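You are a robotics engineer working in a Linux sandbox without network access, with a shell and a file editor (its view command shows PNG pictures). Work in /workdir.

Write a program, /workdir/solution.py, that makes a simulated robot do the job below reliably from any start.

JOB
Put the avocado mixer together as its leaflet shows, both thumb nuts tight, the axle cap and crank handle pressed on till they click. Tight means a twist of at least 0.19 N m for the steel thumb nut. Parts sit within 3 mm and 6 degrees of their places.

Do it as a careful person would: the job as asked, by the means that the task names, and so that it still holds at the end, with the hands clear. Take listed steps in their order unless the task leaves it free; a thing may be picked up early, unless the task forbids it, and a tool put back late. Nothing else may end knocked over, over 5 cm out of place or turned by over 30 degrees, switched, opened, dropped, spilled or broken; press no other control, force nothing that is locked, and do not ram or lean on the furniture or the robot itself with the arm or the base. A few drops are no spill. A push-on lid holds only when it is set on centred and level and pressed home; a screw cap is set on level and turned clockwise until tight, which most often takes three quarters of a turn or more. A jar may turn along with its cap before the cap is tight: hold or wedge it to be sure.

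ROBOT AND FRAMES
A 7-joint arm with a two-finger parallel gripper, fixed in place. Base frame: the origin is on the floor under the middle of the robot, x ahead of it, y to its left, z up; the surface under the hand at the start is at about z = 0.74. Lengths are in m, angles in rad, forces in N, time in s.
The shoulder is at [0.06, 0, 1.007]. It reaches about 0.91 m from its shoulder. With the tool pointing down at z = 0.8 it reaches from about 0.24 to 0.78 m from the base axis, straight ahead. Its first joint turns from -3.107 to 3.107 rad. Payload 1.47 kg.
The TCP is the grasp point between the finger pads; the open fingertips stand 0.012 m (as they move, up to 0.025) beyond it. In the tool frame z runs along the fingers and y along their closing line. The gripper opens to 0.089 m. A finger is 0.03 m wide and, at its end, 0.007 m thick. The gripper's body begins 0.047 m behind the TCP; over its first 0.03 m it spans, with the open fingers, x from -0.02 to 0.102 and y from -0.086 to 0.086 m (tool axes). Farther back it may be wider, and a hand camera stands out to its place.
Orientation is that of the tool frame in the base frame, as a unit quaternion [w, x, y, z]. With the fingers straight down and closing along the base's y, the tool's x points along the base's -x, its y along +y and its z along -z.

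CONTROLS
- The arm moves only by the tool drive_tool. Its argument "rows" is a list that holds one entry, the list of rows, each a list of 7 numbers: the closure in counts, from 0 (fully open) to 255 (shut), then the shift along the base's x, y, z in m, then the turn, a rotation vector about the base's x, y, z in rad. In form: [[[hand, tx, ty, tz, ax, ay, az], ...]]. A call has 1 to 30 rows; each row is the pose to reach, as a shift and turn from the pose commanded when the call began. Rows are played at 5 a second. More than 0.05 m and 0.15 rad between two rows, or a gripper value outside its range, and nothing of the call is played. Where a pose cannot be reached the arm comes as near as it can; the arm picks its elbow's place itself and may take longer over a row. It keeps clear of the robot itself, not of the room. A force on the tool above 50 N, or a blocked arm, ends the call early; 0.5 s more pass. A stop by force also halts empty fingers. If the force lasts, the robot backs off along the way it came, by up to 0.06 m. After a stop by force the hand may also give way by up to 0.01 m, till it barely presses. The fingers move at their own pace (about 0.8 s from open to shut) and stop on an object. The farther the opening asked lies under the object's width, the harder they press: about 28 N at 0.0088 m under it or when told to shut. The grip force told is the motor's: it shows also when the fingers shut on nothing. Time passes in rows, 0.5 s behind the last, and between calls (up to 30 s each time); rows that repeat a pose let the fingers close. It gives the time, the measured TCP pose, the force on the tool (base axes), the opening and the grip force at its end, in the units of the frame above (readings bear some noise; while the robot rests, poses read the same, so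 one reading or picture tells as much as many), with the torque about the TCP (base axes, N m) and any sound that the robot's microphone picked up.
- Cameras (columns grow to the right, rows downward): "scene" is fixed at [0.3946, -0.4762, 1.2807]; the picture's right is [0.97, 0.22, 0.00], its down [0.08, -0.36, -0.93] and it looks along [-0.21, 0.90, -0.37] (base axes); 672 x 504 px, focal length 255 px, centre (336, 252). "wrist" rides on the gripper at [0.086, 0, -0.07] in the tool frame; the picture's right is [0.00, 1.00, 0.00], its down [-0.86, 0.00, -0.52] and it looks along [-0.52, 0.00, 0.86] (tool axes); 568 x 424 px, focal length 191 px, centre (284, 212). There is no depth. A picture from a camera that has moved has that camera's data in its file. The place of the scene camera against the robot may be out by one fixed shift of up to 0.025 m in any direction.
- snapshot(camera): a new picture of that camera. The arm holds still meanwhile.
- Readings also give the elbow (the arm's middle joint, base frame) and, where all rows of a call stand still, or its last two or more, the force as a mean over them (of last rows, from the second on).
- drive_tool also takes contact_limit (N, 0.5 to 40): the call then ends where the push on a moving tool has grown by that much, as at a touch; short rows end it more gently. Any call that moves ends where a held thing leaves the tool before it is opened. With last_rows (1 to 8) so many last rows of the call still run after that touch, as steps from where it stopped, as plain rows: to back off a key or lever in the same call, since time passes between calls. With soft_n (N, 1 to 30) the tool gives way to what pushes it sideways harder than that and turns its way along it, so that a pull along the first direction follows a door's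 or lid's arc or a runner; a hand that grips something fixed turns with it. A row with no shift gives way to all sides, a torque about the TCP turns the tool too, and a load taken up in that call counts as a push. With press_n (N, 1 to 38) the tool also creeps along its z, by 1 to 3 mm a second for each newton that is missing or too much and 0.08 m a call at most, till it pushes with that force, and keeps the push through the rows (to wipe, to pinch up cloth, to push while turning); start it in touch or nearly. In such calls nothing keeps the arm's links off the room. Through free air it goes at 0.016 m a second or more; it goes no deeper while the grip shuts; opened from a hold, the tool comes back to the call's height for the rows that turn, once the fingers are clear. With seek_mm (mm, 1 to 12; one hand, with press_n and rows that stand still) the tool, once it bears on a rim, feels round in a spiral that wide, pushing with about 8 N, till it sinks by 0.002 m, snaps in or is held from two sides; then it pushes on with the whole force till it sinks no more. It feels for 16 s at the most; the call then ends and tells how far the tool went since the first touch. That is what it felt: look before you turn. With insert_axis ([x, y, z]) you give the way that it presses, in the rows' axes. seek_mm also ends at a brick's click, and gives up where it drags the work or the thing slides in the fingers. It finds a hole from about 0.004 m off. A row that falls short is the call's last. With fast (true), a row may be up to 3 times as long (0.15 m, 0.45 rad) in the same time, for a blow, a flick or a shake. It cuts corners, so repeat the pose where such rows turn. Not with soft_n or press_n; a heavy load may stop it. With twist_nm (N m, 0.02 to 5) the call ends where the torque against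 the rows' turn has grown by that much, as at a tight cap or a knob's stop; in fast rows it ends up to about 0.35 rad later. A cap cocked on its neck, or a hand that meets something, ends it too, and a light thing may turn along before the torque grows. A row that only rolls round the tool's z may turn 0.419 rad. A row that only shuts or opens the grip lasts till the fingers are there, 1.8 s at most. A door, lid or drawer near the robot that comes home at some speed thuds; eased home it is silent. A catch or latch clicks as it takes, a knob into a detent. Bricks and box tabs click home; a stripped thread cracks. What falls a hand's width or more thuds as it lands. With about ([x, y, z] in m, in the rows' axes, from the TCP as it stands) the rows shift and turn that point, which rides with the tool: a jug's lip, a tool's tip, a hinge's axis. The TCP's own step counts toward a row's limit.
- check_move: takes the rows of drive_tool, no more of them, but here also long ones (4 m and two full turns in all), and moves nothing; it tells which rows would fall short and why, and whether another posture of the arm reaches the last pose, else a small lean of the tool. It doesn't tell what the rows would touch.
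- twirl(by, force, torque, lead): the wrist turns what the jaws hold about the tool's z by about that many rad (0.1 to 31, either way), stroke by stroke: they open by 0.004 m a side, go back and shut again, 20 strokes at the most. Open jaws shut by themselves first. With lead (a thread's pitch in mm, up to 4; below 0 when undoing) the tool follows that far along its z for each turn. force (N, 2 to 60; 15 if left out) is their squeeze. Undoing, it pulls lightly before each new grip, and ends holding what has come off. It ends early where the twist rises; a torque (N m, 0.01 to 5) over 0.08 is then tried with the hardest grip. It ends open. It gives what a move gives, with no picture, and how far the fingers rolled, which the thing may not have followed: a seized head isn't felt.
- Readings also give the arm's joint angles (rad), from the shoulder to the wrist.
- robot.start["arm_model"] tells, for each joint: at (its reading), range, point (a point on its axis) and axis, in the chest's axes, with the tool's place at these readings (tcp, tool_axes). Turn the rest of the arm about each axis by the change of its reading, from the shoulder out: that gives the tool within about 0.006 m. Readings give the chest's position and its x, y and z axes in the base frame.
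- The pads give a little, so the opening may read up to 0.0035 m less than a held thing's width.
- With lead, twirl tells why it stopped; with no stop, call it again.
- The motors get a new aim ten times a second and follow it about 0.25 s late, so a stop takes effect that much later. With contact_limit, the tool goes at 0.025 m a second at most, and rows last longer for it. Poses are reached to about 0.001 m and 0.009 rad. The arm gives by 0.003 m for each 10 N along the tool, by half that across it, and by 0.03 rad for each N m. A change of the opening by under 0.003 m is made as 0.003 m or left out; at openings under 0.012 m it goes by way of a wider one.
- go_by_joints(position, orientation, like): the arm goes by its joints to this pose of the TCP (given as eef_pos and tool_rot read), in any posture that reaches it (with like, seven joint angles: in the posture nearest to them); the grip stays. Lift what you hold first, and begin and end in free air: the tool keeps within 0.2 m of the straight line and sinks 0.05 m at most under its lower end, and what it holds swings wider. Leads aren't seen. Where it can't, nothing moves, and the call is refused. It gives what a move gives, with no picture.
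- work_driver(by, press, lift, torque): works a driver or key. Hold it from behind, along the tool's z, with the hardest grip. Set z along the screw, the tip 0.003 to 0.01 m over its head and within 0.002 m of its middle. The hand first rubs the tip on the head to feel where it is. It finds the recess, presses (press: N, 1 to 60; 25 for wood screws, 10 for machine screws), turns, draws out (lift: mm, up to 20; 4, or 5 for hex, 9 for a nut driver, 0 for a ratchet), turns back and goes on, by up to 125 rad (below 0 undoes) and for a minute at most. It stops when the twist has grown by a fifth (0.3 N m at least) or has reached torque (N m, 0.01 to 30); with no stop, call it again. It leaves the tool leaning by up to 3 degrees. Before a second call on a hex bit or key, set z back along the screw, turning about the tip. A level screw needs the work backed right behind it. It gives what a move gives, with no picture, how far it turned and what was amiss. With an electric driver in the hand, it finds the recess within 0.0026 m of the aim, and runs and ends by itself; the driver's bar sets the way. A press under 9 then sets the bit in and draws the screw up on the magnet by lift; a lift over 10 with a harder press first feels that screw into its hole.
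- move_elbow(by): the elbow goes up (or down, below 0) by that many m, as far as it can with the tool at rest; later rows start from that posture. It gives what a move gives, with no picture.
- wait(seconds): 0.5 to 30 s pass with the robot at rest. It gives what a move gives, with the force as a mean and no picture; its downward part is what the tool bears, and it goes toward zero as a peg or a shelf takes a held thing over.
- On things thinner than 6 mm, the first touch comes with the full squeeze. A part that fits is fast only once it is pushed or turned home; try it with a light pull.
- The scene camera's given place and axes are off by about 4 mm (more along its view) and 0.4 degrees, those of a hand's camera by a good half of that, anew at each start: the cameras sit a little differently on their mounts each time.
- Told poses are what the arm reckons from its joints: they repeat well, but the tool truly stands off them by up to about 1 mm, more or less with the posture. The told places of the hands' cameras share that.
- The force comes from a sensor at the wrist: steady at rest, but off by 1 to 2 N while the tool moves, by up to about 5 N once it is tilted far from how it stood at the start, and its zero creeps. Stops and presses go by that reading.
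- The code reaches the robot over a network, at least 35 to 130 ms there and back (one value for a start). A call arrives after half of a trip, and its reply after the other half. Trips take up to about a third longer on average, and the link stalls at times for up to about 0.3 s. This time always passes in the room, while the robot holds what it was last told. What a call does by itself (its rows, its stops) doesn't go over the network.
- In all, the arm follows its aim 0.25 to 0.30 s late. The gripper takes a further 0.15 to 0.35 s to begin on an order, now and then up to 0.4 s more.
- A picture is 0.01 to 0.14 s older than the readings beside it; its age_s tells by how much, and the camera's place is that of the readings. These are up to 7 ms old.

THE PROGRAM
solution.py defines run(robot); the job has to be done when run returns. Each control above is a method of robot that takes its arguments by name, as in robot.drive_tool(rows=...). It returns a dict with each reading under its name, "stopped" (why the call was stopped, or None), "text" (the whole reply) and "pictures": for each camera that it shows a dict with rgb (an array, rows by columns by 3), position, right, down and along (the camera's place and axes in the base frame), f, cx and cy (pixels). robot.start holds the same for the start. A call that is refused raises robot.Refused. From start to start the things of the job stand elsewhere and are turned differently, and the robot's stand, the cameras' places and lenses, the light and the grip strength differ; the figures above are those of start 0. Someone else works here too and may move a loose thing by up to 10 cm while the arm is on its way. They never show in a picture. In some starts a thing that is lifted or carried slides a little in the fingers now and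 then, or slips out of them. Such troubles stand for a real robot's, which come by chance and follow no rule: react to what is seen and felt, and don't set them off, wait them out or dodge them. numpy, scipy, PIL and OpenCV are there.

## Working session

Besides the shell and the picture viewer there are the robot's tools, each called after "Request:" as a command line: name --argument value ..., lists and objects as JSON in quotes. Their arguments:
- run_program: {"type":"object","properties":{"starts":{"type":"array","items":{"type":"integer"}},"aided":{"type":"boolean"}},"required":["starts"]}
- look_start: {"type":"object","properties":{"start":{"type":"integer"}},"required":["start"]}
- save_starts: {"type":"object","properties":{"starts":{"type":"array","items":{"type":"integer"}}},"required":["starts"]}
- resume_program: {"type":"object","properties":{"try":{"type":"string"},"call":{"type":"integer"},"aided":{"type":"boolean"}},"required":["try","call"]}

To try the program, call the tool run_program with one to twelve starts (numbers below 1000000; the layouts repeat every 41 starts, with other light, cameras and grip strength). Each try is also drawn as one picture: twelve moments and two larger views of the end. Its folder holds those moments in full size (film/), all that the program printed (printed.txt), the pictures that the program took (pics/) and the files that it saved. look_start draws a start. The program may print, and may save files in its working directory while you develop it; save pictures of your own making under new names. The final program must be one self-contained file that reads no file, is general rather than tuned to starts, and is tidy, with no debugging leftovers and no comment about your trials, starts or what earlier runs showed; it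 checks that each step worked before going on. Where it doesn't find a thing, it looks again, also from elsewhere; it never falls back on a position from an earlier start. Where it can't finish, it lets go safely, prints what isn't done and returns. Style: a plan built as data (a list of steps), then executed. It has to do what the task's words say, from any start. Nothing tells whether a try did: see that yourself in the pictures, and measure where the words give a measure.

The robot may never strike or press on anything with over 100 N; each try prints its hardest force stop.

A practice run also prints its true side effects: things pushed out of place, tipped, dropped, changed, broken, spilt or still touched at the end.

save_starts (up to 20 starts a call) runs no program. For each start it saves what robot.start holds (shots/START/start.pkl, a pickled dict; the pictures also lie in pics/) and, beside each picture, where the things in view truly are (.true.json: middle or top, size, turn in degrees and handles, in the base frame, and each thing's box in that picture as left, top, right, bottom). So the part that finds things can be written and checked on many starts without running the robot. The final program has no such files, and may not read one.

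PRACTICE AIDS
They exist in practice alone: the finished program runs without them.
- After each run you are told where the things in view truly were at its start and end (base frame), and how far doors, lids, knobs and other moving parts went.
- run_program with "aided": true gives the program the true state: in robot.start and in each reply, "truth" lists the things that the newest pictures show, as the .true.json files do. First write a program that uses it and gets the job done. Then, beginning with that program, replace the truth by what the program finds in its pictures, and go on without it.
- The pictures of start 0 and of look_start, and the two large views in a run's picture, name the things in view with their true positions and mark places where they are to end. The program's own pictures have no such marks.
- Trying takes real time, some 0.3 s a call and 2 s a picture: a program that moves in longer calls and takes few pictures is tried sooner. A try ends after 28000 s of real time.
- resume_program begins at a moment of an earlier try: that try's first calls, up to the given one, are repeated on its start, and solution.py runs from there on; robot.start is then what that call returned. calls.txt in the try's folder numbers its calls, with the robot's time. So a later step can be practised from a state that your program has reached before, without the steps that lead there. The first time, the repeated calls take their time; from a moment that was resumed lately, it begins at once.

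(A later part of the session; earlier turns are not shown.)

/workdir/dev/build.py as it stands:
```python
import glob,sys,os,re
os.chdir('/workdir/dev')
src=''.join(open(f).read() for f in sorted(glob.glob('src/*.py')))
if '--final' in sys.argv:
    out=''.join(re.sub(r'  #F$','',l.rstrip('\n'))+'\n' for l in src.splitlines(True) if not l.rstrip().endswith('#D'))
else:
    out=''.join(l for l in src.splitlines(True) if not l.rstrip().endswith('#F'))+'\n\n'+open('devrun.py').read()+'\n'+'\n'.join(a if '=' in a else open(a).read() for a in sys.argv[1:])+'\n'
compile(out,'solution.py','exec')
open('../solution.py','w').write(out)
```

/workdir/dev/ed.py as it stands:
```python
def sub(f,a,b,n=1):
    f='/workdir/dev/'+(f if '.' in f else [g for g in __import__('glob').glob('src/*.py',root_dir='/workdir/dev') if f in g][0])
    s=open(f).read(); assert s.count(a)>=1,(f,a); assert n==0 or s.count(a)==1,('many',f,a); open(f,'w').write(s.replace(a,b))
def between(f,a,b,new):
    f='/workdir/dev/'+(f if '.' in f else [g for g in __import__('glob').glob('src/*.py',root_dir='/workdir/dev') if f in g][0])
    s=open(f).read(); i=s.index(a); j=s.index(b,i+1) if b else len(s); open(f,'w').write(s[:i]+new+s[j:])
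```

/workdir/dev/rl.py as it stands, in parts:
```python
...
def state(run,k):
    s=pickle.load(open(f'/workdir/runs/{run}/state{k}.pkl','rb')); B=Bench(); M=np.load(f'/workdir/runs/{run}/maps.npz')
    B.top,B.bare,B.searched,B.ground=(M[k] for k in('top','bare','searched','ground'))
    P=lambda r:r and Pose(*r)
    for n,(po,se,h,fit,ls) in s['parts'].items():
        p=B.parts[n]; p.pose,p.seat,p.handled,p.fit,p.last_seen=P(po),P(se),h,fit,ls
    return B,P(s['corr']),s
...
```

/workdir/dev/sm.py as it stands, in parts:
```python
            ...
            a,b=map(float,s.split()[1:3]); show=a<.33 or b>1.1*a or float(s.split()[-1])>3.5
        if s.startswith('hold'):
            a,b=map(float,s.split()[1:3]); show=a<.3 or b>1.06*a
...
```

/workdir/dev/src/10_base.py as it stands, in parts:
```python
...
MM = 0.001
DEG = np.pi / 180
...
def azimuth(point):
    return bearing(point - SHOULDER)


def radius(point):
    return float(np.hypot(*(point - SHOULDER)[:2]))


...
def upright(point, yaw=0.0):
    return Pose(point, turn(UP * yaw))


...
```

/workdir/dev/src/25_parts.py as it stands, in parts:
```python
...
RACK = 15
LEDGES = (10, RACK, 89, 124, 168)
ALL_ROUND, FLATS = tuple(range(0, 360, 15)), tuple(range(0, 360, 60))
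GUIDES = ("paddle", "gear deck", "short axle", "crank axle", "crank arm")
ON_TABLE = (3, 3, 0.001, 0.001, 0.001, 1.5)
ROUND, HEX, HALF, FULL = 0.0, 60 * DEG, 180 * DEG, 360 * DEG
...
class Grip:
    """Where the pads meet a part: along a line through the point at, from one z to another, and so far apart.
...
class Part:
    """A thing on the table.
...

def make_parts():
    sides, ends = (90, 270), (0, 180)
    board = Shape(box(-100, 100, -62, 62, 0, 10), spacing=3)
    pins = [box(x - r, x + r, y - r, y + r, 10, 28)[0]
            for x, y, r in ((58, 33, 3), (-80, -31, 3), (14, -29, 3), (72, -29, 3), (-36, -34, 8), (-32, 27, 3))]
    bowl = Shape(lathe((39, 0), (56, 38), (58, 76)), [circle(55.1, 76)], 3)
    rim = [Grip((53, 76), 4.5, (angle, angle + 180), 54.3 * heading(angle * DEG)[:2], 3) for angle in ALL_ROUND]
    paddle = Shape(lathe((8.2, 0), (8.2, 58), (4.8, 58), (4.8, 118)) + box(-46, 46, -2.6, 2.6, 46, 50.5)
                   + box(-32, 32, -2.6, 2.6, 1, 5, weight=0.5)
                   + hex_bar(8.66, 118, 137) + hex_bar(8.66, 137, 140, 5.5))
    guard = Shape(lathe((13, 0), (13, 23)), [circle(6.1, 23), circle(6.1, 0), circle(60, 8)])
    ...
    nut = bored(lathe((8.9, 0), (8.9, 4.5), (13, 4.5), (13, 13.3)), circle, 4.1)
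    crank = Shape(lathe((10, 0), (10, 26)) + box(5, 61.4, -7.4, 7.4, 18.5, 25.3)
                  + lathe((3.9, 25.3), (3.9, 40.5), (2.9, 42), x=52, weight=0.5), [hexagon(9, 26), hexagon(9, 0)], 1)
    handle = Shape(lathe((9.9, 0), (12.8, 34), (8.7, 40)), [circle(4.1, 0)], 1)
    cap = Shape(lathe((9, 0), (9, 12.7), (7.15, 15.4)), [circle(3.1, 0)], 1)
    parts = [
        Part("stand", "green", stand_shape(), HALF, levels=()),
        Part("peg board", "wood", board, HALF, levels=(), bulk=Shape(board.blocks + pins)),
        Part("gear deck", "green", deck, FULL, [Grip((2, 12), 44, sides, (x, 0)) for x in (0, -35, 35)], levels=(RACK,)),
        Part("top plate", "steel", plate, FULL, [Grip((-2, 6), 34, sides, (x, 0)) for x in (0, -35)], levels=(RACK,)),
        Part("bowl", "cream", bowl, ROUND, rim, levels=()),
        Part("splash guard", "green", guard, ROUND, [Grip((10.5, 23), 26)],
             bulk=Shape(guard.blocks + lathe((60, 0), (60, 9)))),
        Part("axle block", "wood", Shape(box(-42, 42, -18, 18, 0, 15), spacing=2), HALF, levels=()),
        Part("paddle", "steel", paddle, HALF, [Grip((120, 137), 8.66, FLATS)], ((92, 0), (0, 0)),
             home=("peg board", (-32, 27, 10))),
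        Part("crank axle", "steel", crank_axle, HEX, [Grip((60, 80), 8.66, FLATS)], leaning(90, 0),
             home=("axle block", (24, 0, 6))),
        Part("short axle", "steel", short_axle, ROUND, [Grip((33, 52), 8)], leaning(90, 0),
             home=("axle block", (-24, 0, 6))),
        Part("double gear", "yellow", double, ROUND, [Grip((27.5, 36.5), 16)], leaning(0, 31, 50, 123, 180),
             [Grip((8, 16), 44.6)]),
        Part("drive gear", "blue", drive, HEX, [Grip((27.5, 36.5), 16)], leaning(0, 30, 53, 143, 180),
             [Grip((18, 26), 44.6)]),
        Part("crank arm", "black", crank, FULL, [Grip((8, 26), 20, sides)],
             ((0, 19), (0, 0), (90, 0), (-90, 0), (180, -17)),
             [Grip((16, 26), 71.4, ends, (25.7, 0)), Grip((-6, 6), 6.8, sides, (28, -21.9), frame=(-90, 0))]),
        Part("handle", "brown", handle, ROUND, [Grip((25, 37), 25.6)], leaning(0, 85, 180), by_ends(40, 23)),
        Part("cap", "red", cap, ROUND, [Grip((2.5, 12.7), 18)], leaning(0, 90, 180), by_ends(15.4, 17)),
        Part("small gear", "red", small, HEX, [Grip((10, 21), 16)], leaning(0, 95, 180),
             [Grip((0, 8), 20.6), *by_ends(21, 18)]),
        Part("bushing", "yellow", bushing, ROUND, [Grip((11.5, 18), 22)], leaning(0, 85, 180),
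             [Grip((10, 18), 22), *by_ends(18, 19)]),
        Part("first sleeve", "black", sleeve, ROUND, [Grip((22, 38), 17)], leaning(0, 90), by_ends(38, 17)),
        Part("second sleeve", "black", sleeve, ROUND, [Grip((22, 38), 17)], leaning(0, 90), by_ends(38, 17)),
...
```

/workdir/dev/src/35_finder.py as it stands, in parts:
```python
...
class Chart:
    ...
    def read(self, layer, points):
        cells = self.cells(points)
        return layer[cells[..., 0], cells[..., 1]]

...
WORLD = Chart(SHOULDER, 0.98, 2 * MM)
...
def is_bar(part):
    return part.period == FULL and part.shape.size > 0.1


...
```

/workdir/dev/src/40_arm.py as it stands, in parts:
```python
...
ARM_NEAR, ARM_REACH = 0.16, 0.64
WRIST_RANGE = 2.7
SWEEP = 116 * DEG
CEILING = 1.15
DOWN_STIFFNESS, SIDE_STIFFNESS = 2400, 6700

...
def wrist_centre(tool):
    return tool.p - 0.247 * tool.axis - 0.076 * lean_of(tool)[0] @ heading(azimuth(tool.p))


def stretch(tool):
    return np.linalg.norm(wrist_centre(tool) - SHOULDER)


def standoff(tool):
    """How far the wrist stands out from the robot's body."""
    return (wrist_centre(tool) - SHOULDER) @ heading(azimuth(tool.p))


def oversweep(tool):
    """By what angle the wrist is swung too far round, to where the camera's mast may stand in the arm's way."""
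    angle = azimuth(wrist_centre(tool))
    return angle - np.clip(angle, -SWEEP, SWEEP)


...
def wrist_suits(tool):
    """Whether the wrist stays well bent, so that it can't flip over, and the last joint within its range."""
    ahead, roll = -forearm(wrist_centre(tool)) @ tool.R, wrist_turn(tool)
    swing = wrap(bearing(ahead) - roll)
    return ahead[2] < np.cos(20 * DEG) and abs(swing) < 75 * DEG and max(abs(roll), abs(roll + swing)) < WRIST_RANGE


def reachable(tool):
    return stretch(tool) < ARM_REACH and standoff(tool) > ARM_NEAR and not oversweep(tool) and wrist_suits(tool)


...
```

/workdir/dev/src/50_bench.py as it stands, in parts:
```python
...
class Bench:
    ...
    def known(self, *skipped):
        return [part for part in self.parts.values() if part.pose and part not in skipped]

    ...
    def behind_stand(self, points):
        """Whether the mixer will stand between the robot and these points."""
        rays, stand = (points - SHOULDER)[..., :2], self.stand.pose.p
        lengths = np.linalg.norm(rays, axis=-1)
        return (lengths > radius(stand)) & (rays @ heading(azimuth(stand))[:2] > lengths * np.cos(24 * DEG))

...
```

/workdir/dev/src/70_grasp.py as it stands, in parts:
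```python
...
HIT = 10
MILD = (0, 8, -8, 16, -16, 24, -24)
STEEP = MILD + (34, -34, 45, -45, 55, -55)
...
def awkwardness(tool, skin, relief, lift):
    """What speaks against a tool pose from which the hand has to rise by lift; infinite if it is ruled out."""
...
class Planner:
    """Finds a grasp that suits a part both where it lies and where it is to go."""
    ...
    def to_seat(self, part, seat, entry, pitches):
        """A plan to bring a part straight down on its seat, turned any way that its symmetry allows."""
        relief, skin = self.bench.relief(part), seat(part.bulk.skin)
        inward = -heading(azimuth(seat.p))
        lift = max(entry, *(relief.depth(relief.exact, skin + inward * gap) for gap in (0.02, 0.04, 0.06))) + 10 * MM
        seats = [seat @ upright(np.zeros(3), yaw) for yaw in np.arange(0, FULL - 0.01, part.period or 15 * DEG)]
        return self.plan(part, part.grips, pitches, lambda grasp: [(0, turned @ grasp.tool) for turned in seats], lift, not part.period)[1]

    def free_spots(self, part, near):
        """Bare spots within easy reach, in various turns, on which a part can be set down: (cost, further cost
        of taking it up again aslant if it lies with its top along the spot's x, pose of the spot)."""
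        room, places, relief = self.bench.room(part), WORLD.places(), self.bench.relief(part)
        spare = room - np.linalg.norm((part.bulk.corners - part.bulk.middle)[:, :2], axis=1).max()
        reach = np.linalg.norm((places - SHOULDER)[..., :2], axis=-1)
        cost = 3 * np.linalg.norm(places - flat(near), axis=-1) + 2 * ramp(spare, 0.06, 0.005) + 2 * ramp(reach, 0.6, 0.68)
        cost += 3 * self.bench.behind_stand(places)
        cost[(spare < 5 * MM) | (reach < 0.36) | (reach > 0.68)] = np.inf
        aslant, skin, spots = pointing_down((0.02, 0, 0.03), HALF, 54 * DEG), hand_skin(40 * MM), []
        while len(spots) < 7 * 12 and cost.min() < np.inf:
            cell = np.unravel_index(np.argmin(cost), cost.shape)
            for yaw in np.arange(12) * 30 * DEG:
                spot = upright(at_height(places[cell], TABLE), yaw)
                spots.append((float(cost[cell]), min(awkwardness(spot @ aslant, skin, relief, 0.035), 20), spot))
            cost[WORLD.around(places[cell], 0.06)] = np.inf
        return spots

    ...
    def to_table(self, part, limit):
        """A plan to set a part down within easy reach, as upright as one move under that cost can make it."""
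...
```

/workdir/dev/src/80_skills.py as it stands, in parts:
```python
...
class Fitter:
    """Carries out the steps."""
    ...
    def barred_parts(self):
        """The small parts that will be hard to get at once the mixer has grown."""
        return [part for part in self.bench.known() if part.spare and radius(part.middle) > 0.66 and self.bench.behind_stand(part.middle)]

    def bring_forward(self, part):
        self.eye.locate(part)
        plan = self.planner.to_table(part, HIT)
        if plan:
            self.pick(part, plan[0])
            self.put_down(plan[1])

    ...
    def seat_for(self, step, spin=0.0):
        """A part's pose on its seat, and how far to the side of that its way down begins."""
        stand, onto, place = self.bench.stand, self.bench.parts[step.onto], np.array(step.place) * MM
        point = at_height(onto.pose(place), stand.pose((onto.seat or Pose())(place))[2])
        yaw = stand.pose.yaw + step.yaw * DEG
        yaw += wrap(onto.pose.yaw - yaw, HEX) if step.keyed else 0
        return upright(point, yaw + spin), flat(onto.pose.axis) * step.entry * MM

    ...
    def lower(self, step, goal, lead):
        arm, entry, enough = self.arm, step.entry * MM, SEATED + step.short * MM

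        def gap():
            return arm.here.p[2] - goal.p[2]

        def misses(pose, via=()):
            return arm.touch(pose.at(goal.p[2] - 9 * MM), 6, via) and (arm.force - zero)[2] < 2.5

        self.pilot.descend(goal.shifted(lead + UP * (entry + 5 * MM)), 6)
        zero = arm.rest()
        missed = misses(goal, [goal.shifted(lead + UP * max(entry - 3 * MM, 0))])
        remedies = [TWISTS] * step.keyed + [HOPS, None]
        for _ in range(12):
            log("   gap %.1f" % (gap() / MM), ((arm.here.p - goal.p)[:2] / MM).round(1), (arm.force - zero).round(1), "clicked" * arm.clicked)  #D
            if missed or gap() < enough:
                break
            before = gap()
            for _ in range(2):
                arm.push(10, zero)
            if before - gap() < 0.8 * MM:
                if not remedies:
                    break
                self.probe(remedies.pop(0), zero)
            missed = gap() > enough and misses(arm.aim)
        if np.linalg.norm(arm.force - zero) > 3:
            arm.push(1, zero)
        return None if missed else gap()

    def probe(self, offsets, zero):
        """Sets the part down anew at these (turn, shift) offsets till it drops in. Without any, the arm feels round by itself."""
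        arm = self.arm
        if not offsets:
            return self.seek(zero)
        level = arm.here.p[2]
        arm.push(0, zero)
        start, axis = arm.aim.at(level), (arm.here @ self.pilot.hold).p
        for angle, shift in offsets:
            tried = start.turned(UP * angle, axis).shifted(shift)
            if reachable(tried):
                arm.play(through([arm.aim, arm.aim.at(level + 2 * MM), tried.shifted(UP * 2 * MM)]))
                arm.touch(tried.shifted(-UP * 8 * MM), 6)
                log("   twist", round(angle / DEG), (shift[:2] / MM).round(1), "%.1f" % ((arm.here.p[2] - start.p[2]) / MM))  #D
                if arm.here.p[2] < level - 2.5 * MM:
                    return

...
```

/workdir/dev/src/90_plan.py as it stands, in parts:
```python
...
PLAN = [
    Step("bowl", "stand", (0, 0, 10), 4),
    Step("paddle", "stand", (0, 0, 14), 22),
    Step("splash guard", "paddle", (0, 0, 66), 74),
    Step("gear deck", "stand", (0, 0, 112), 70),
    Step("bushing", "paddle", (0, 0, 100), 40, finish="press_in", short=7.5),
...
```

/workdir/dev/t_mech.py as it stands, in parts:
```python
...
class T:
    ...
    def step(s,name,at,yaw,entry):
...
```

```bash
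cd /workdir/dev; cat > e6.py <<'EOF'
from ed import *
sub('arm','''SWEEP = 116 * DEG
''','''SWEEP = 116 * DEG
MASTS, MAST_GAP = np.array([[-0.12, 0.16], [-0.12, -0.16]]), 0.215
''')
sub('arm','''    return stretch(tool) < ARM_REACH and standoff(tool) > ARM_NEAR and not oversweep(tool) and wrist_suits(tool)
''','''    """Whether the arm can work in that pose: neither too far out nor too near the robot's body."""
    return (stretch(tool) < ARM_REACH and standoff(tool) > ARM_NEAR and not oversweep(tool) and wrist_suits(tool)
            and np.linalg.norm(MASTS - wrist_centre(tool)[:2], axis=1).min() > MAST_GAP)
''')
sub('parts','''        Part("gear deck", "green", deck, FULL, [Grip((2, 12), 44, sides, (x, 0)) for x in (0, -35, 35)], levels=(RACK,)),
        Part("top plate", "steel", plate, FULL, [Grip((-2, 6), 34, sides, (x, 0)) for x in (0, -35)], levels=(RACK,)),
''','''        Part("gear deck", "green", deck, FULL, across((2, 12), 44, 0, -35, 35, -70, 70),
             spare=across((2, 12), 44, -100, 100), levels=(RACK,)),
        Part("top plate", "steel", plate, FULL, across((-2, 6), 34, 0, -35, -70),
             spare=across((-2, 6), 34, 35, 70, -100, 100), levels=(RACK,)),
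''')
sub('parts','''def make_parts():
    sides, ends = (90, 270), (0, 180)
''','''def across(span, width, *places):
    """The grips across a bar at these places along it."""
    return [Grip(span, width, SIDES, (x, 0)) for x in places]


def make_parts():
''')
sub('parts','''ALL_ROUND, FLATS = tuple(range(0, 360, 15)), tuple(range(0, 360, 60))
''','''ALL_ROUND, FLATS, SIDES, ENDS = tuple(range(0, 360, 15)), tuple(range(0, 360, 60)), (90, 270), (0, 180)
''')
sub('parts','[Grip((8, 26), 20, sides)]','across((8, 26), 20, 0)')
sub('parts','71.4, ends,','71.4, ENDS,')
sub('parts','6.8, sides,','6.8, SIDES,')
sub('grasp','''        spare = room - np.linalg.norm((part.bulk.corners - part.bulk.middle)[:, :2], axis=1).max()
''','''        corners = part.bulk.corners - part.bulk.middle
        spare = room - (corners[:, 1] if is_bar(part) else np.hypot(*corners[:, :2].T)).max()
''')
sub('grasp','''                spots.append((float(cost[cell]), min(awkwardness(spot @ aslant, skin, relief, 0.035), 20), spot))
''','''                if not is_bar(part) or WORLD.read(room, spot(part.bulk.skin)).min() > 8 * MM:
                    spots.append((float(cost[cell]), min(awkwardness(spot @ aslant, skin, relief, 0.035), 20), spot))
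''')
EOF
python e6.py; cat > p1.py <<'EOF'
from rl import *
def go(B,k):
    F=Fitter.__new__(Fitter); F.bench=B; P=Planner(B); step=PLAN[k]; part=B.parts[step.part]; seat=F.seat_for(step)[0]
    t=time.time(); P.to_seat(part,seat,step.entry*MM,MILD); P.to_seat(part,seat,step.entry*MM,STEEP); r=P.to_table(part,HIT)
    print('   plan time %.1f'%(time.time()-t), r and (r[1].p.round(3), azimuth(wrist_centre(part.pose@r[0].tool))/DEG, radius(wrist_centre(part.pose@r[0].tool))))
B,c,s=state('028_start12',3); go(B,3)
B,c,s=state('028_start16',8); go(B,8)
for run in ('028_start7','028_start2'):
  for y in (84,100,-84,-100):
    B,c,s=state(run,12); B.parts['top plate'].pose=B.stand.pose@upright(np.array([0,y*MM,0]),0); print('   plan ---',run,y); go(B,12)
EOF
python p1.py | grep plan
```

```text
   plan gear deck 7 4.8 pitch 0 44 [70.  0.  7.] roll -74 -81
   plan gear deck 13 4.8 pitch 0 44 [70.  0.  7.] roll -74 -81
   plan gear deck 31 5.8 pitch 0 44 [70.  0.  7.] roll -73 67
   plan time 5.9 (array([0.646, 0.249, 0.766]), 28.417156937046393, 0.35856869033920785)
   plan double gear 7 inf
   plan double gear 13 6.0 pitch -34 16 [ 0.   0.  32.8] roll -56 -53
   plan double gear 31 4.7 pitch -34 16 [ 0.   0.  32.8] roll -56 -73
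   plan time 6.2 (array([-0.222,  0.534,  0.79 ]), 113.85026484799772, 0.41248731316673465)
   plan --- 028_start7 84
   plan top plate 7 inf
   plan top plate 13 inf
   plan top plate 31 inf
   plan time 8.2 None
   plan --- 028_start7 100
   plan top plate 7 6.9 pitch 0 34 [-70.   0.   4.] roll 89 89
   plan top plate 13 6.9 pitch 0 34 [-70.   0.   4.] roll 89 89
   plan top plate 31 7.0 pitch 0 34 [-70.   0.   4.] roll 89 52
   plan time 5.1 (array([0.302, 0.611, 0.767]), 45.69315573943028, 0.621301751794218)
   plan --- 028_start7 -84
   plan top plate 7 inf
   plan top plate 13 inf
   plan top plate 31 inf
   plan time 8.8 None
   plan --- 028_start7 -100
   plan top plate 7 6.7 pitch 0 34 [-70.   0.   4.] roll 89 89
   plan top plate 13 6.7 pitch 0 34 [-70.   0.   4.] roll 89 89
   plan top plate 31 6.8 pitch 0 34 [-70.   0.   4.] roll 89 52
   plan time 5.5 (array([0.302, 0.611, 0.767]), 46.00159588102515, 0.4213268779154768)
   plan --- 028_start2 84
   plan top plate 7 inf
   plan top plate 13 inf
   plan top plate 31 inf
   plan time 6.9 None
   plan --- 028_start2 100
   plan top plate 7 6.9 pitch 0 34 [-70.   0.   4.] roll 81 80
   plan top plate 13 6.9 pitch 0 34 [-70.   0.   4.] roll 81 80
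   plan top plate 31 7.2 pitch 0 34 [-70.   0.   4.] roll -99 -7
   plan time 5.6 (array([0.559, 0.058, 0.767]), 53.19923295913731, 0.622709229017748)
   plan --- 028_start2 -84
   plan top plate 7 inf
   plan top plate 13 inf
   plan top plate 31 inf
   plan time 9.3 None
   plan --- 028_start2 -100
   plan top plate 7 6.7 pitch 0 34 [-70.   0.   4.] roll 78 80
   plan top plate 13 6.7 pitch 0 34 [-70.   0.   4.] roll 78 80
   plan top plate 31 6.8 pitch 0 34 [-70.   0.   4.] roll -102 -7
   plan time 6.3 (array([0.559, 0.058, 0.767]), 56.722987207529094, 0.4260531900406125)
```

```bash
cd /workdir/dev; cat > e7.py <<'EOF'
from ed import *
between('skills','    def barred_parts(','    def bring_forward(','''    def barred_parts(self):
        """The parts that will be hard to get at once the mixer has grown: small ones far behind it, and bars close beside it."""
        bench = self.bench
        return [part for part in bench.known() if part.spare and (
            np.linalg.norm(part.middle - bench.stand.pose.p) < 0.105 if is_bar(part)
            else radius(part.middle) > 0.66 and bench.behind_stand(part.middle))]

''')
EOF
python e7.py; python sm.py 028 1 2 4 7 8 9 10 11 18 | grep -vE 'tighten|press|stand jump|^ +>> .*heard' | cut -c1-120 | head -170
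```

```text
##### 028_start1Traceback (most recent call last):
  File "/workdir/dev/sm.py", line 22, in <module>
    a,b=map(float,s.split()[1:3]); show=a<.3 or b>1.06*a
    ^^^
ValueError: could not convert string to float: 'peg'
```

```bash
cd /workdir/dev; sed -i "s/if s.startswith('hold'):/if s.startswith('hold '):/" sm.py; python sm.py 028 1 2 4 7 8 9 10 11 18 | grep -vE 'tighten|press|stand jump|^ +>> .*heard|\[(first|second) nut|\[1[34] ' | cut -c1-110 | head -190
```

```text
##### 028_start1
 [0 bowl call 94]
    hold 0.37 0.63 [-0.4 -0.2 -0.2] [0.2 4.6 0. ]
    in hand c105 p29 ERR [-2.7 1.1 0.4] tilt 4/4
 [3 gear deck call 154]
    hold 0.35 0.59 [0. 0. 0.] [-0. 4.5 -0. ]
    gap 54.5 [0.6 0.2] [-0.6 -0.2 1.4]
    twist 0 [1.4 0. ] 0.0
    twist 0 [0.7 1.2] -0.5
    twist 0 [-0.7 1.2] -0.2
    twist 0 [-1.4 0. ] -0.2
    twist 0 [-0.7 -1.2] -0.2
    twist 0 [ 0.7 -1.2] -0.4
    twist 0 [2.8 0. ] -0.3
    twist 0 [2.3 1.6] -0.3
    twist 0 [0.9 2.7] -0.3
    twist 0 [-0.9 2.7] -0.3
 [4 bushing call 217]
 [7 small gear call 292]
    gap 18.9 [0.3 0.5] [-0. -0. 1.]
    twist 7 [0. 0.] -8.5
    gap -0.6 [ 0. -0.8] [ 0.3 -0.2 0.6]
 [10 first sleeve call 359]
    gap 57.4 [-0.6 0.5] [ 0.1 -0.4 0.3]
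    gap 6.2 [-0.2 -0.4] [ 0.1 -0.3 -0.1]
    gap 0.1 [-0.1 -0.3] [-0.7 -1.2 2.8]
 [11 second sleeve call 385]
    gap 55.8 [ 0.1 -0. ] [-0.5 -0.1 -0.4]
    gap 0.3 [-0.4 -0. ] [-0. -0.1 0.8]
 [12 top plate call 408]
    gap 19.5 [ 0.9 -0. ] [-0.2 0. -0.3]
    gap 2.0 [-0.2 0.2] [-0.1 0.2 1.9]
    twist 0 [1.4 0. ] 0.1
    twist 0 [0.7 1.2] 1.4
    twist 0 [-0.7 1.2] 0.1
    twist 0 [-1.4 0. ] -2.1
    twist 0 [-0.7 -1.2] -0.2
    twist 0 [ 0.7 -1.2] -0.2
    twist 0 [2.8 0. ] 0.1
    twist 0 [2.3 1.6] -0.1
    twist 0 [0.9 2.7] -0.3
    twist 0 [-0.9 2.7] -0.2
    >> 477 stopped in row 6: the held thing left the tool; the commanded pose is now the measured one
    TROUBLE it slipped out of the fingers
    plan first nut 31 2.3 pitch -72 13.3 [-2. 0. 6.6] roll -22 3
    plan first nut 31 7.6 pitch 55 26 [ 0. 0. 10.4] roll 92 -89
    TROUBLE it has been moved
    plan first nut 31 7.5 pitch 55 26 [ 0. 0. 10.4] roll 92 -89
    >> 521 stopped in row 5: the held thing left the tool; the commanded pose is now the measured one
    TROUBLE it slipped out of the fingers
    in hand c534 p122 ERR [107.9 319.5 193.8] tilt 0/0
    gap 12.4 [-0.7 -0. ] [-0.5 -0.5 0.2]
    twist 0 [1.4 0. ] 0.4
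    twist 0 [0.7 1.2] 0.6
    gap 12.2 [-0.1 -0.2] [-0.6 -0.7 -0.6]
    gap 7.6 [-0.4 -0. ] [-2. -1.2 4.3]
 [16 handle call 777]
    plan handle 31 4.2 pitch -70 25.6 [ 0. 0. 31.] roll -0 76
    plan handle 31 4.0 pitch 55 25.6 [ 0. 0. 31.] roll -105 76
    gap 14.1 [-0. 1.8] [-0.7 1.3 2.3]
    gap 13.4 [-1.1 2.1] [-0.7 1.1 3.8]
    twist 0 [1.4 0. ] 0.8
    twist 0 [0.7 1.2] -0.5
    twist 0 [-0.7 1.2] -8.0
    gap 4.6 [-0.9 2.2] [ 0.4 -0.5 -0.2]
 [17 cap call 847]
##### 028_start2
 [0 bowl call 33]
    hold 0.51 0.56 [ 0.5 -0.5 -3. ] [-0.3 -0.8 -0. ]
    gap 2.3 [0.6 1. ] [0.1 0.2 0.9]
    twist 0 [1.4 0. ] 0.0
    twist 0 [0.7 1.2] 0.1
    twist 0 [-0.7 1.2] 0.1
    twist 0 [-1.4 0. ] 0.1
    twist 0 [-0.7 -1.2] 0.5
    twist 0 [ 0.7 -1.2] 0.2
    twist 0 [2.8 0. ] -0.1
    twist 0 [2.3 1.6] 0.0
    twist 0 [0.9 2.7] -0.2
    twist 0 [-0.9 2.7] 0.0
 [3 gear deck call 150]
    gap 49.0 [-0.6 -0.3] [ 0.2 -0.2 -0.6]
    gap 1.7 [-0.3 0.1] [ 0.2 0.1 -0.1]
    gap -0.3 [-0. 0.2] [-3.1 -2.8 7.9]
 [4 bushing call 176]
 [7 small gear call 250]
    gap 20.9 [0.6 0.6] [0. 0. 0.6]
    twist 7 [0. 0.] 0.2
    twist -7 [0. 0.] -8.0
    gap 1.0 [0.4 0.8] [ 0.1 -0.3 0.5]
 [9 drive gear call 299]
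    plan drive gear 7 5.9 pitch -24 16 [ 0. 0. 34.] roll 58 -67
    >> 389 stopped in row 2: the held thing left the tool; the commanded pose is now the measured one
    TROUBLE it slipped out of the fingers
    gap 11.9 [0.3 0.2] [-0.2 -0.1 -0.2]
    gap 7.3 [-0. 0.1] [-1.7 -2.6 5.3]
    located c477 p109 [0.495 0.106 0.746] r 0.45 fit 0.77 ERR [ 105.6 -401.2 -167.4] tilt 9/0
    hold 0.38 0.52 [-0. 0. 0.] [ 0. 10. -0.]
    in hand c484 p111 ERR [ 140.6 -144.5 34.9] tilt 10/0
    gap 11.1 [0.2 0.6] [-0.9 -0.9 0.2]
    gap 5.7 [-0.3 -0.4] [ 0.2 -1.1 0.8]
 [15 crank arm call 616]
    plan crank arm 31 4.5 pitch 76 6.8 [28. 0.7 21.9] roll 95 -3
    plan crank arm 31 3.6 pitch 76 6.8 [28. 0.7 21.9] roll -3 -3
    plan crank arm 31 3.5 pitch 76 6.8 [28. 0.7 21.9] roll -2 -3
    plan crank arm 31 14.1 pitch -40 71.4 [25.7 0. 23. ] roll 87 -32
 [16 handle call 691]
    plan handle 31 13.0 pitch 55 25.6 [ 0. 0. 29.9] roll -39 63
    plan handle 31 2.1 pitch 45 40.0 [-2. 0. 20.] roll 44 -11
    plan handle 31 3.7 pitch 55 25.6 [ 0. 0. 31.] roll -100 81
    >> 715 stopped in row 8: the held thing left the tool; the commanded pose is now the measured one
    TROUBLE it slipped out of the fingers
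    not at handle [0.591 0.102 0.752] 0
    plan handle 31 3.7 pitch 55 25.6 [ 0. 0. 31.] roll 102 -67
 [17 cap call 772]
##### 028_start4
 [3 gear deck call 184]
    gap 53.9 [0.6 0.2] [ 0.5 -0.1 1.4]
    twist 0 [1.4 0. ] 0.0
    twist 0 [0.7 1.2] -0.1
    twist 0 [-0.7 1.2] -0.1
    twist 0 [-1.4 0. ] -0.2
    twist 0 [-0.7 -1.2] 0.1
    twist 0 [ 0.7 -1.2] -0.1
    twist 0 [2.8 0. ] -0.2
    twist 0 [2.3 1.6] -0.2
    twist 0 [0.9 2.7] -0.2
    twist 0 [-0.9 2.7] 1.5
    twist 0 [-2.3 1.6] -0.3
 [4 bushing call 253]
 [6 crank axle call 306]
    hold 0.27 0.32 [ 0. -0. 5.] [0. 0. 0.]
    in hand c317 p73 ERR [ 0.2 -0.5 -4.3] tilt 0/0 dyaw 0.5
 [10 first sleeve call 386]
    gap 56.5 [-0. 0.3] [ 0.1 0.6 -0.3]
    gap 14.0 [ 0.1 -0.7] [ 0.4 0.2 -0.2]
    gap -0.2 [-0.2 -0.7] [ 0.3 -0.6 0.9]
 [11 second sleeve call 412]
    gap 53.7 [ 0.3 -0.1] [ 0.2 -0.4 -0. ]
    twist 0 [1.4 0. ] 0.2
    twist 0 [0.7 1.2] -0.6
    twist 0 [-0.7 1.2] -5.6
    gap 33.7 [-0.5 -0.7] [ 4. -1. -2.8]
    gap 11.5 [-0.5 -0.6] [-0.3 -2.5 -0.8]
    gap -2.1 [-0.3 -0.7] [-0.6 -0.3 1.1]
 [12 top plate call 448]
    gap 4.1 [-0.1 0.3] [-0.7 -0.8 0.6]
    twist 0 [1.4 0. ] -0.6
    twist 0 [0.7 1.2] 0.1
    twist 0 [-0.7 1.2] -0.3
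    twist 0 [-1.4 0. ] -0.1
    twist 0 [-0.7 -1.2] -0.1
    twist 0 [ 0.7 -1.2] -4.3
    gap -0.2 [ 0.4 -0.6] [-1.2 -0.8 5.2]
    in hand c495 p115 ERR [-90.5 318.3 193.5] tilt 0/0
    hold 0.32 0.41 [-0. -0. 6.] [-0. 8. -0.]
    in hand c569 p121 ERR [-0.8 -2. -4.2] tilt 8/8
 [16 handle call 742]
    plan handle 31 9.4 pitch -45 25.6 [ 0. 0. 33.] roll 130 -105
 [17 cap call 791]
##### 028_start7
 [prep]
    plan handle 31 6.2 pitch 69 40.0 [-2. 0. 20.] roll -4 -19
 [4 bushing call 134]
 [5 short axle call 172]
    gap 9.6 [0.2 0.7] [-0.3 -0.6 0.2]
    gap -0.0 [-0.1 0.2] [ 0.2 -0.1 0.3]
 [10 first sleeve call 276]
    gap 57.0 [0.7 0.3] [-0.1 -0.1 0. ]
    gap 0.1 [ 0.4 -0.6] [-0.3 -0.2 0.8]
 [11 second sleeve call 299]
    plan second sleeve 7 5.1 pitch 24 17 [ 0. 0. 30.] roll -36 92
    gap 57.4 [-0.3 0.2] [-0. -0.2 -0. ]
    gap 28.3 [ 0.9 -0.7] [ 0.5 -0.8 0.3]
    gap 11.0 [ 0.2 -1.1] [ 0.3 -1.3 -0.5]
    gap 0.8 [ 0.7 -1.1] [-0.4 -0.5 0.9]
 [12 top plate call 330]
    gap 18.1 [ 0.4 -0.1] [ 0. -0. -0.2]
    gap 1.9 [-0. -0.2] [ 0.5 -0.2 0.6]
    gap 0.5 [0.5 0.1] [-2.4 -1.4 6.9]
    gap 10.7 [-0.2 -0.4] [-0.1 -0. 0.1]
    gap 7.5 [ 0.4 -0.4] [-1.9 -5. 3.8]
    located c437 p107 [0.68 0.058 0.747] r 0.62 fit 0.76 ERR [ 219.6 -385.8 -167.4] tilt 0/0
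    in hand c444 p109 ERR [ 141.6 -141.6 34.3] tilt 0/0
    gap 12.0 [ 0.2 -0. ] [-0.5 -0.1 -0.4]
    gap 7.3 [-0.3 -0.1] [-2.9 -0.9 4.7]
 [16 handle call 593]
    plan handle 31 4.1 pitch 55 25.6 [ 0. 0. 31.] roll -109 91
 [17 cap call 640]
##### 028_start8
```

```bash
cd /workdir/runs; f(){ awk "/== $2 /,/== $3 /" $1/log.txt | grep -v 'row 1$' | awk '/twist/{printf "%s ", $NF; t=1; next} {if(t)print ""; t=0; print}' | cut -c1-150; }; f 028_start1 3 4; f 028_start4 3 4; f 028_start2 0 1;  f 028_start1 12 13
```

```text
== 3 gear deck call 154 t=319 cpu=49
pulls 0 []
   search gear deck 0.50
   located c158 p45 [0.538 0.25  0.755] r 0.54 fit 0.65 ERR [-0.1  0.6 -1.2] tilt 5/5 dyaw 0.1
   plan gear deck 7 6.8 pitch 0 44 [35.   0.   7.8] roll -60 -89
   there? 0.71 of 0.71, fit 0.65 [0. 0. 0.]
   picked w 44.1 [-0.1  0.  -0.1] [ 0.2  0.4 -0.4]
   hold 0.35 0.59 [0. 0. 0.] [-0.   4.5 -0. ]
   in hand c165 p47 ERR [-0.2  0.5  0.1] tilt 5/4 dyaw 0.4
   stand stayed? 0.66 of 0.58
   gap 54.5 [0.6 0.2] [-0.6 -0.2  1.4] 
0.0 -0.5 -0.2 -0.2 -0.2 -0.4 -0.3 -0.3 -0.3 -0.3 -0.2 -0.2 -0.7 -0.3 -0.5 -0.5 -0.5 
   gap 53.9 [ 0.6 -0.6] [-0.2 -0.1  1.6] 
     >> 210 the tool went since the first touch [0.0001, 0.001, -0.0539]
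     >> 210 stopped in row 5: it sank and bears again, or is held from two sides; the commanded pose is now the measured one
   seek stopped in row 5: it sank and bears again, or is held from two sides; 
   gap 0.6 [0.6 0.3] [ 0.1 -0.1 -0.2] 
   stand jump 0.3 fit 0.53
   seated? 0.69 0.69 [ 0.2 -0.6 -1.3] [ 0.2 -0.6 -1.3] tilt 1.0
   seat c217 p49 ERR [-0.   0.2  0. ] tilt 0/0 dyaw 0.4 stand ERR [-0.   0.2  0. ] tilt 0/0 dyaw 0.3
== 4 bushing call 217 t=420 cpu=51
== 3 gear deck call 184 t=370 cpu=54
pulls 9 []
   search gear deck 0.62
   located c188 p50 [0.462 0.061 0.746] r 0.41 fit 0.69 ERR [ 0.2  0.4 -0. ] tilt 0/0 dyaw -0.1
   plan gear deck 7 1.2 pitch 0 44 [0. 0. 7.] roll -50 78
   there? 0.66 of 0.66, fit 0.69 [0. 0. 0.]
   picked w 43.9 [ 0.   0.  -0.4] [-0.4  0.3  0.2]
   hold 0.65 0.58 [0. 0. 0.] [0. 0. 0.]
   in hand c195 p52 ERR [-0.3 -0.1 -0. ] tilt 0/0 dyaw -0.3
   stand stayed? 0.00 of 0.51
   stand jump 0.2 fit 0.53
   hold 0.65 0.50 [0. 0. 0.] [0. 0. 0.]
   in hand c201 p55 ERR [0.2 0.3 0.1] tilt 0/0 dyaw -0.3
   stand stayed? 0.00 of 0.53
   gap 53.9 [0.6 0.2] [ 0.5 -0.1  1.4] 
0.0 -0.1 -0.1 -0.2 0.1 -0.1 -0.2 -0.2 -0.2 1.5 -0.3 -0.3 -0.3 -0.3 -0.3 -0.2 -0.3 
   gap 53.6 [-0.3 -0.1] [-0.  -0.4  1.7] 
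     >> 246 the tool went since the first touch [0.0008, -0.0007, -0.054]
     >> 246 stopped in row 5: it sank and bears again, or is held from two sides; the commanded pose is now the measured one
   seek stopped in row 5: it sank and bears again, or is held from two sides; 
   gap 0.1 [ 0.6 -0.7] [0.5 0.1 0.1] 
   stand jump 0.5 fit 0.49
   seated? 0.62 0.62 [ 0.3 -0.1 -1.2] [ 0.3 -0.1 -1.1] tilt 1.1
   seat c253 p57 ERR [-1.2  0.9  0. ] tilt 0/0 dyaw -0.4 stand ERR [-0.2  0.9  0. ] tilt 0/0 dyaw -0.5
== 4 bushing call 253 t=474 cpu=56
== 0 bowl call 33 t=77 cpu=29
   search bowl 0.67
   located c37 p17 [0.52  0.66  0.778] r 0.80 fit 0.75 ERR [ 2.  -0.3 -0. ] tilt 0/0
   plan bowl 7 2.3 pitch 16 4.5 [ 14.1 -52.4  64.5] roll -38 87
   there? 0.75 of 0.75, fit 0.75 [0. 0. 0.]
   picked w 5.1 [-0.3  0.  -0.1] [-0.  -0.8  0.7]
   hold 0.51 0.56 [ 0.5 -0.5 -3. ] [-0.3 -0.8 -0. ]
   in hand c44 p19 ERR [-1.6  1.3  1.7] tilt 1/1
   stand stayed? 0.56 of 0.59
   gap 2.3 [0.6 1. ] [0.1 0.2 0.9] 
0.0 0.1 0.1 0.1 0.5 0.2 -0.1 0.0 -0.2 0.0 0.2 0.2 0.2 0.7 0.5 -0.1 0.1 
   gap 2.2 [-0.   0.7] [-0.8 -0.2  1.2] 
     >> 89 the tool went since the first touch [0.0021, -0.0027, 0.0006]
   seek 
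   gap 2.1 [ 2.1 -1.6] [-0.9 -0.4  2.2] 
   stand jump 0.5 fit 0.57
   hold 0.40 0.53 [-2.6  0.8  4.6] [ 1.   9.7 -0. ]
   in hand c101 p22 ERR [ 4.3 -3.3  0.4] tilt 10/10
   stand stayed? 0.56 of 0.57
   gap -1.9 [0.6 0.2] [-0.1 -0.1  1.2] 
   stand jump 0.3 fit 0.56
   seated? 0.76 0.76 [-0.5  0.6 -0.5] [-0.5  0.6 -0.5] tilt 0.5
   seat c110 p24 ERR [ 0.6 -0.6  0. ] tilt 0/0 stand ERR [ 0.6 -0.6  0. ] tilt 0/0 dyaw 0.3
== 1 paddle call 110 t=211 cpu=32
== 12 top plate call 408 t=747 cpu=67
   search top plate 0.54
   located c412 p99 [0.454 0.2   0.758] r 0.44 fit 0.75 ERR [-0.3  0.3 -0. ] tilt 0/0 dyaw 0.1
   plan top plate 7 6.5 pitch 0 34 [0.  0.  2.8] roll -83 -92
   there? 0.85 of 0.85, fit 0.75 [-0.8  0.   0. ]
   picked w 33.9 [-0.3  0.  -0. ] [ 0.2  0.4 -0.4]
   hold 0.74 0.78 [0. 0. 0.] [0. 0. 0.]
   in hand c419 p101 ERR [-0.3  0.1  1. ] tilt 0/0 dyaw 0.1
   stand stayed? 0.85 of 0.58
   gap 19.5 [ 0.9 -0. ] [-0.2  0.  -0.3] 
   gap 2.0 [-0.2  0.2] [-0.1  0.2  1.9] 
0.1 1.4 0.1 -2.1 -0.2 -0.2 0.1 -0.1 -0.3 -0.2 -1.0 -2.0 -2.1 -1.8 -1.2 -0.1 -2.2 
   gap -0.3 [-0.5 -0.2] [-0.  -0.2  1.2] 
   stand jump 0.7 fit 0.55
   seated? 0.84 0.84 [-0.5 -0.5 -0.1] [-0.5 -0.4 -0.1] tilt 4.7
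   seat c468 p103 ERR [-0.   0.4 -0. ] tilt 0/0 dyaw 0.1 stand ERR [1.  0.4 0. ] tilt 0/0 dyaw 0.2
== 13 first nut call 468 t=834 cpu=69
```

```bash
cd /workdir/dev; cat > e8.py <<'EOF'
from ed import *
sub('skills','''self.probe(remedies.pop(0), zero)''','''self.probe(remedies.pop(0), zero, min(2.5 * MM, gap() - enough + 0.5 * MM))''')
sub('skills','''    def probe(self, offsets, zero):
        """Sets the part down anew at these (turn, shift) offsets till it drops in. Without any, the arm feels round by itself."""''','''    def probe(self, offsets, zero, drop):
        """Sets the part down anew at these (turn, shift) offsets till it drops by that much. Without any, the arm feels round by itself."""''')
sub('skills','''level - 2.5 * MM:''','''level - drop:''')
EOF
python e8.py; python build.py
```

```text
(no output)
```

Request:
run_program --starts '[12,16]' --aided true

```text
start 12: the program ran to its end; ended at 1153 s after 697 calls; force stops 0; side effects: none; picture: runs/030_start12/film.png
truly, at the start (base frame, m): mixer stand middle [0.462, 0.34, 0.831], turned -48.0 degrees; mixer bowl middle [0.514, 0.575, 0.778], turned 43.0 degrees; splash guard middle [0.635, 0.219, 0.751], turned 129.0 degrees; mashing paddle middle [0.184, 0.477, 0.82], turned -45.0 degrees; gear deck middle [0.387, 0.26, 0.761], turned -45.0 degrees; top plate middle [0.335, 0.208, 0.758], turned -45.0 degrees; short axle middle [0.531, 0.128, 0.772], turned -32.0 degrees; crank axle middle [0.572, 0.102, 0.791], turned -32.0 degrees; brass bushing middle [0.194, 0.247, 0.749], turned 16.0 degrees; small gear middle [0.43, 0.528, 0.75], turned -76.0 degrees; double gear middle [0.363, 0.573, 0.758], turned -136.0 degrees; drive gear middle [0.297, 0.15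, 0.758], turned -59.0 degrees; spacer sleeve middle [0.444, 0.06, 0.759], turned -13.0 degrees; spacer sleeve middle [0.474, 0.034, 0.759], turned -102.0 degrees; crank arm middle [0.153, 0.324, 0.755], turned 34.0 degrees; steel thumb nut middle [0.49, 0.086, 0.747], turned -145.0 degrees
truly, at the end (base frame, m): mixer stand middle [0.461, 0.34, 0.831], turned -48.0 degrees; mixer bowl middle [0.462, 0.34, 0.788], turned 21.0 degrees; splash guard middle [0.462, 0.34, 0.831], turned 154.0 degrees; gear deck middle [0.461, 0.34, 0.858], turned -48.0 degrees; top plate middle [0.461, 0.34, 0.905], turned -48.0 degrees; brass bushing middle [0.462, 0.34, 0.863], turned 17.0 degrees; double gear middle [0.483, 0.316, 0.882], turned 147.0 degrees; drive gear middle [0.504, 0.293, 0.882], turned -50.0 degrees; spacer sleeve middle [0.394, 0.414, 0.883], turned -28.0 degrees; crank arm middle [0.484, 0.312, 0.928], turned 132.0 degrees; steel thumb nut middle [0.395, 0.414, 0.914], turned -133.0 degrees; steel thumb nut middle [0.528, 0.265, 0.914], turned 62.0 degrees; axle cap middle [0.502, 0.293, 0.943], turned 136.0 degrees; crank handle middle [0.465, 0.332, 0.952], turned 105.0 degrees; plate rest middle [0.361, 0.233, 0.747], turned -45.0 degrees; axle holder middle [0.551, 0.115, 0.748], turned -33.0 degrees
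t=1153 calls=697 cpu=65 mem=287M
The mixer is put together.

start 16: the program ran to its end; ended at 1381 s after 800 calls; force stops 0; side effects: none; picture: runs/030_start16/film.png
truly, at the start (base frame, m): mixer stand middle [0.064, 0.594, 0.831], turned 78.0 degrees; mixer bowl middle [-0.113, 0.739, 0.778], turned -108.0 degrees; splash guard middle [0.241, 0.527, 0.751], turned 8.0 degrees; mashing paddle middle [-0.207, 0.418, 0.82], turned 0.0 degrees; gear deck middle [0.08, 0.412, 0.761], turned -3.0 degrees; top plate middle [0.075, 0.338, 0.758], turned -3.0 degrees; short axle middle [0.248, 0.376, 0.772], turned -2.0 degrees; crank axle middle [0.296, 0.374, 0.791], turned -2.0 degrees; brass bushing middle [0.427, 0.325, 0.749], turned -78.0 degrees; double gear middle [-0.197, 0.28, 0.758], turned 63.0 degrees; drive gear middle [-0.183, 0.608, 0.758], turned 161.0 degrees; spacer sleeve middle [0.422, 0.547, 0.759], turned -38.0 degrees; spacer sleeve middle [0.424, 0.269, 0.759], turned -152.0 degrees; crank arm middle [-0.074, 0.524, 0.755], turned -72.0 degrees; steel thumb nut middle [0.234, 0.322, 0.747], turned 148.0 degrees; steel thumb nut middle [0.404, 0.385, 0.747], turned 145.0 degrees
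truly, at the end (base frame, m): mixer stand middle [0.088, 0.567, 0.831], turned 42.0 degrees; mixer bowl middle [0.087, 0.567, 0.788], turned 129.0 degrees; splash guard middle [0.087, 0.568, 0.831], turned 20.0 degrees; gear deck middle [0.088, 0.568, 0.858], turned -138.0 degrees; top plate middle [0.087, 0.567, 0.905], turned -138.0 degrees; double gear middle [0.064, 0.546, 0.882], turned 45.0 degrees; drive gear middle [0.04, 0.525, 0.882], turned 162.0 degrees; crank arm middle [0.06, 0.542, 0.928], turned 43.0 degrees; steel thumb nut middle [0.014, 0.5, 0.914], turned 85.0 degrees; steel thumb nut middle [0.162, 0.634, 0.914], turned 175.0 degrees; axle cap middle [0.041, 0.525, 0.943], turned 96.0 degrees; crank handle middle [0.08, 0.561, 0.952], turned -36.0 degrees; plate rest middle [0.078, 0.374, 0.747], turned -3.0 degrees; peg board middle [-0.172, 0.39, 0.754], turned 0.0 degrees; axle holder middle [0.272, 0.375, 0.748], turned -2.0 degrees
t=1381 calls=800 cpu=86 mem=281M
The mixer is put together.
```

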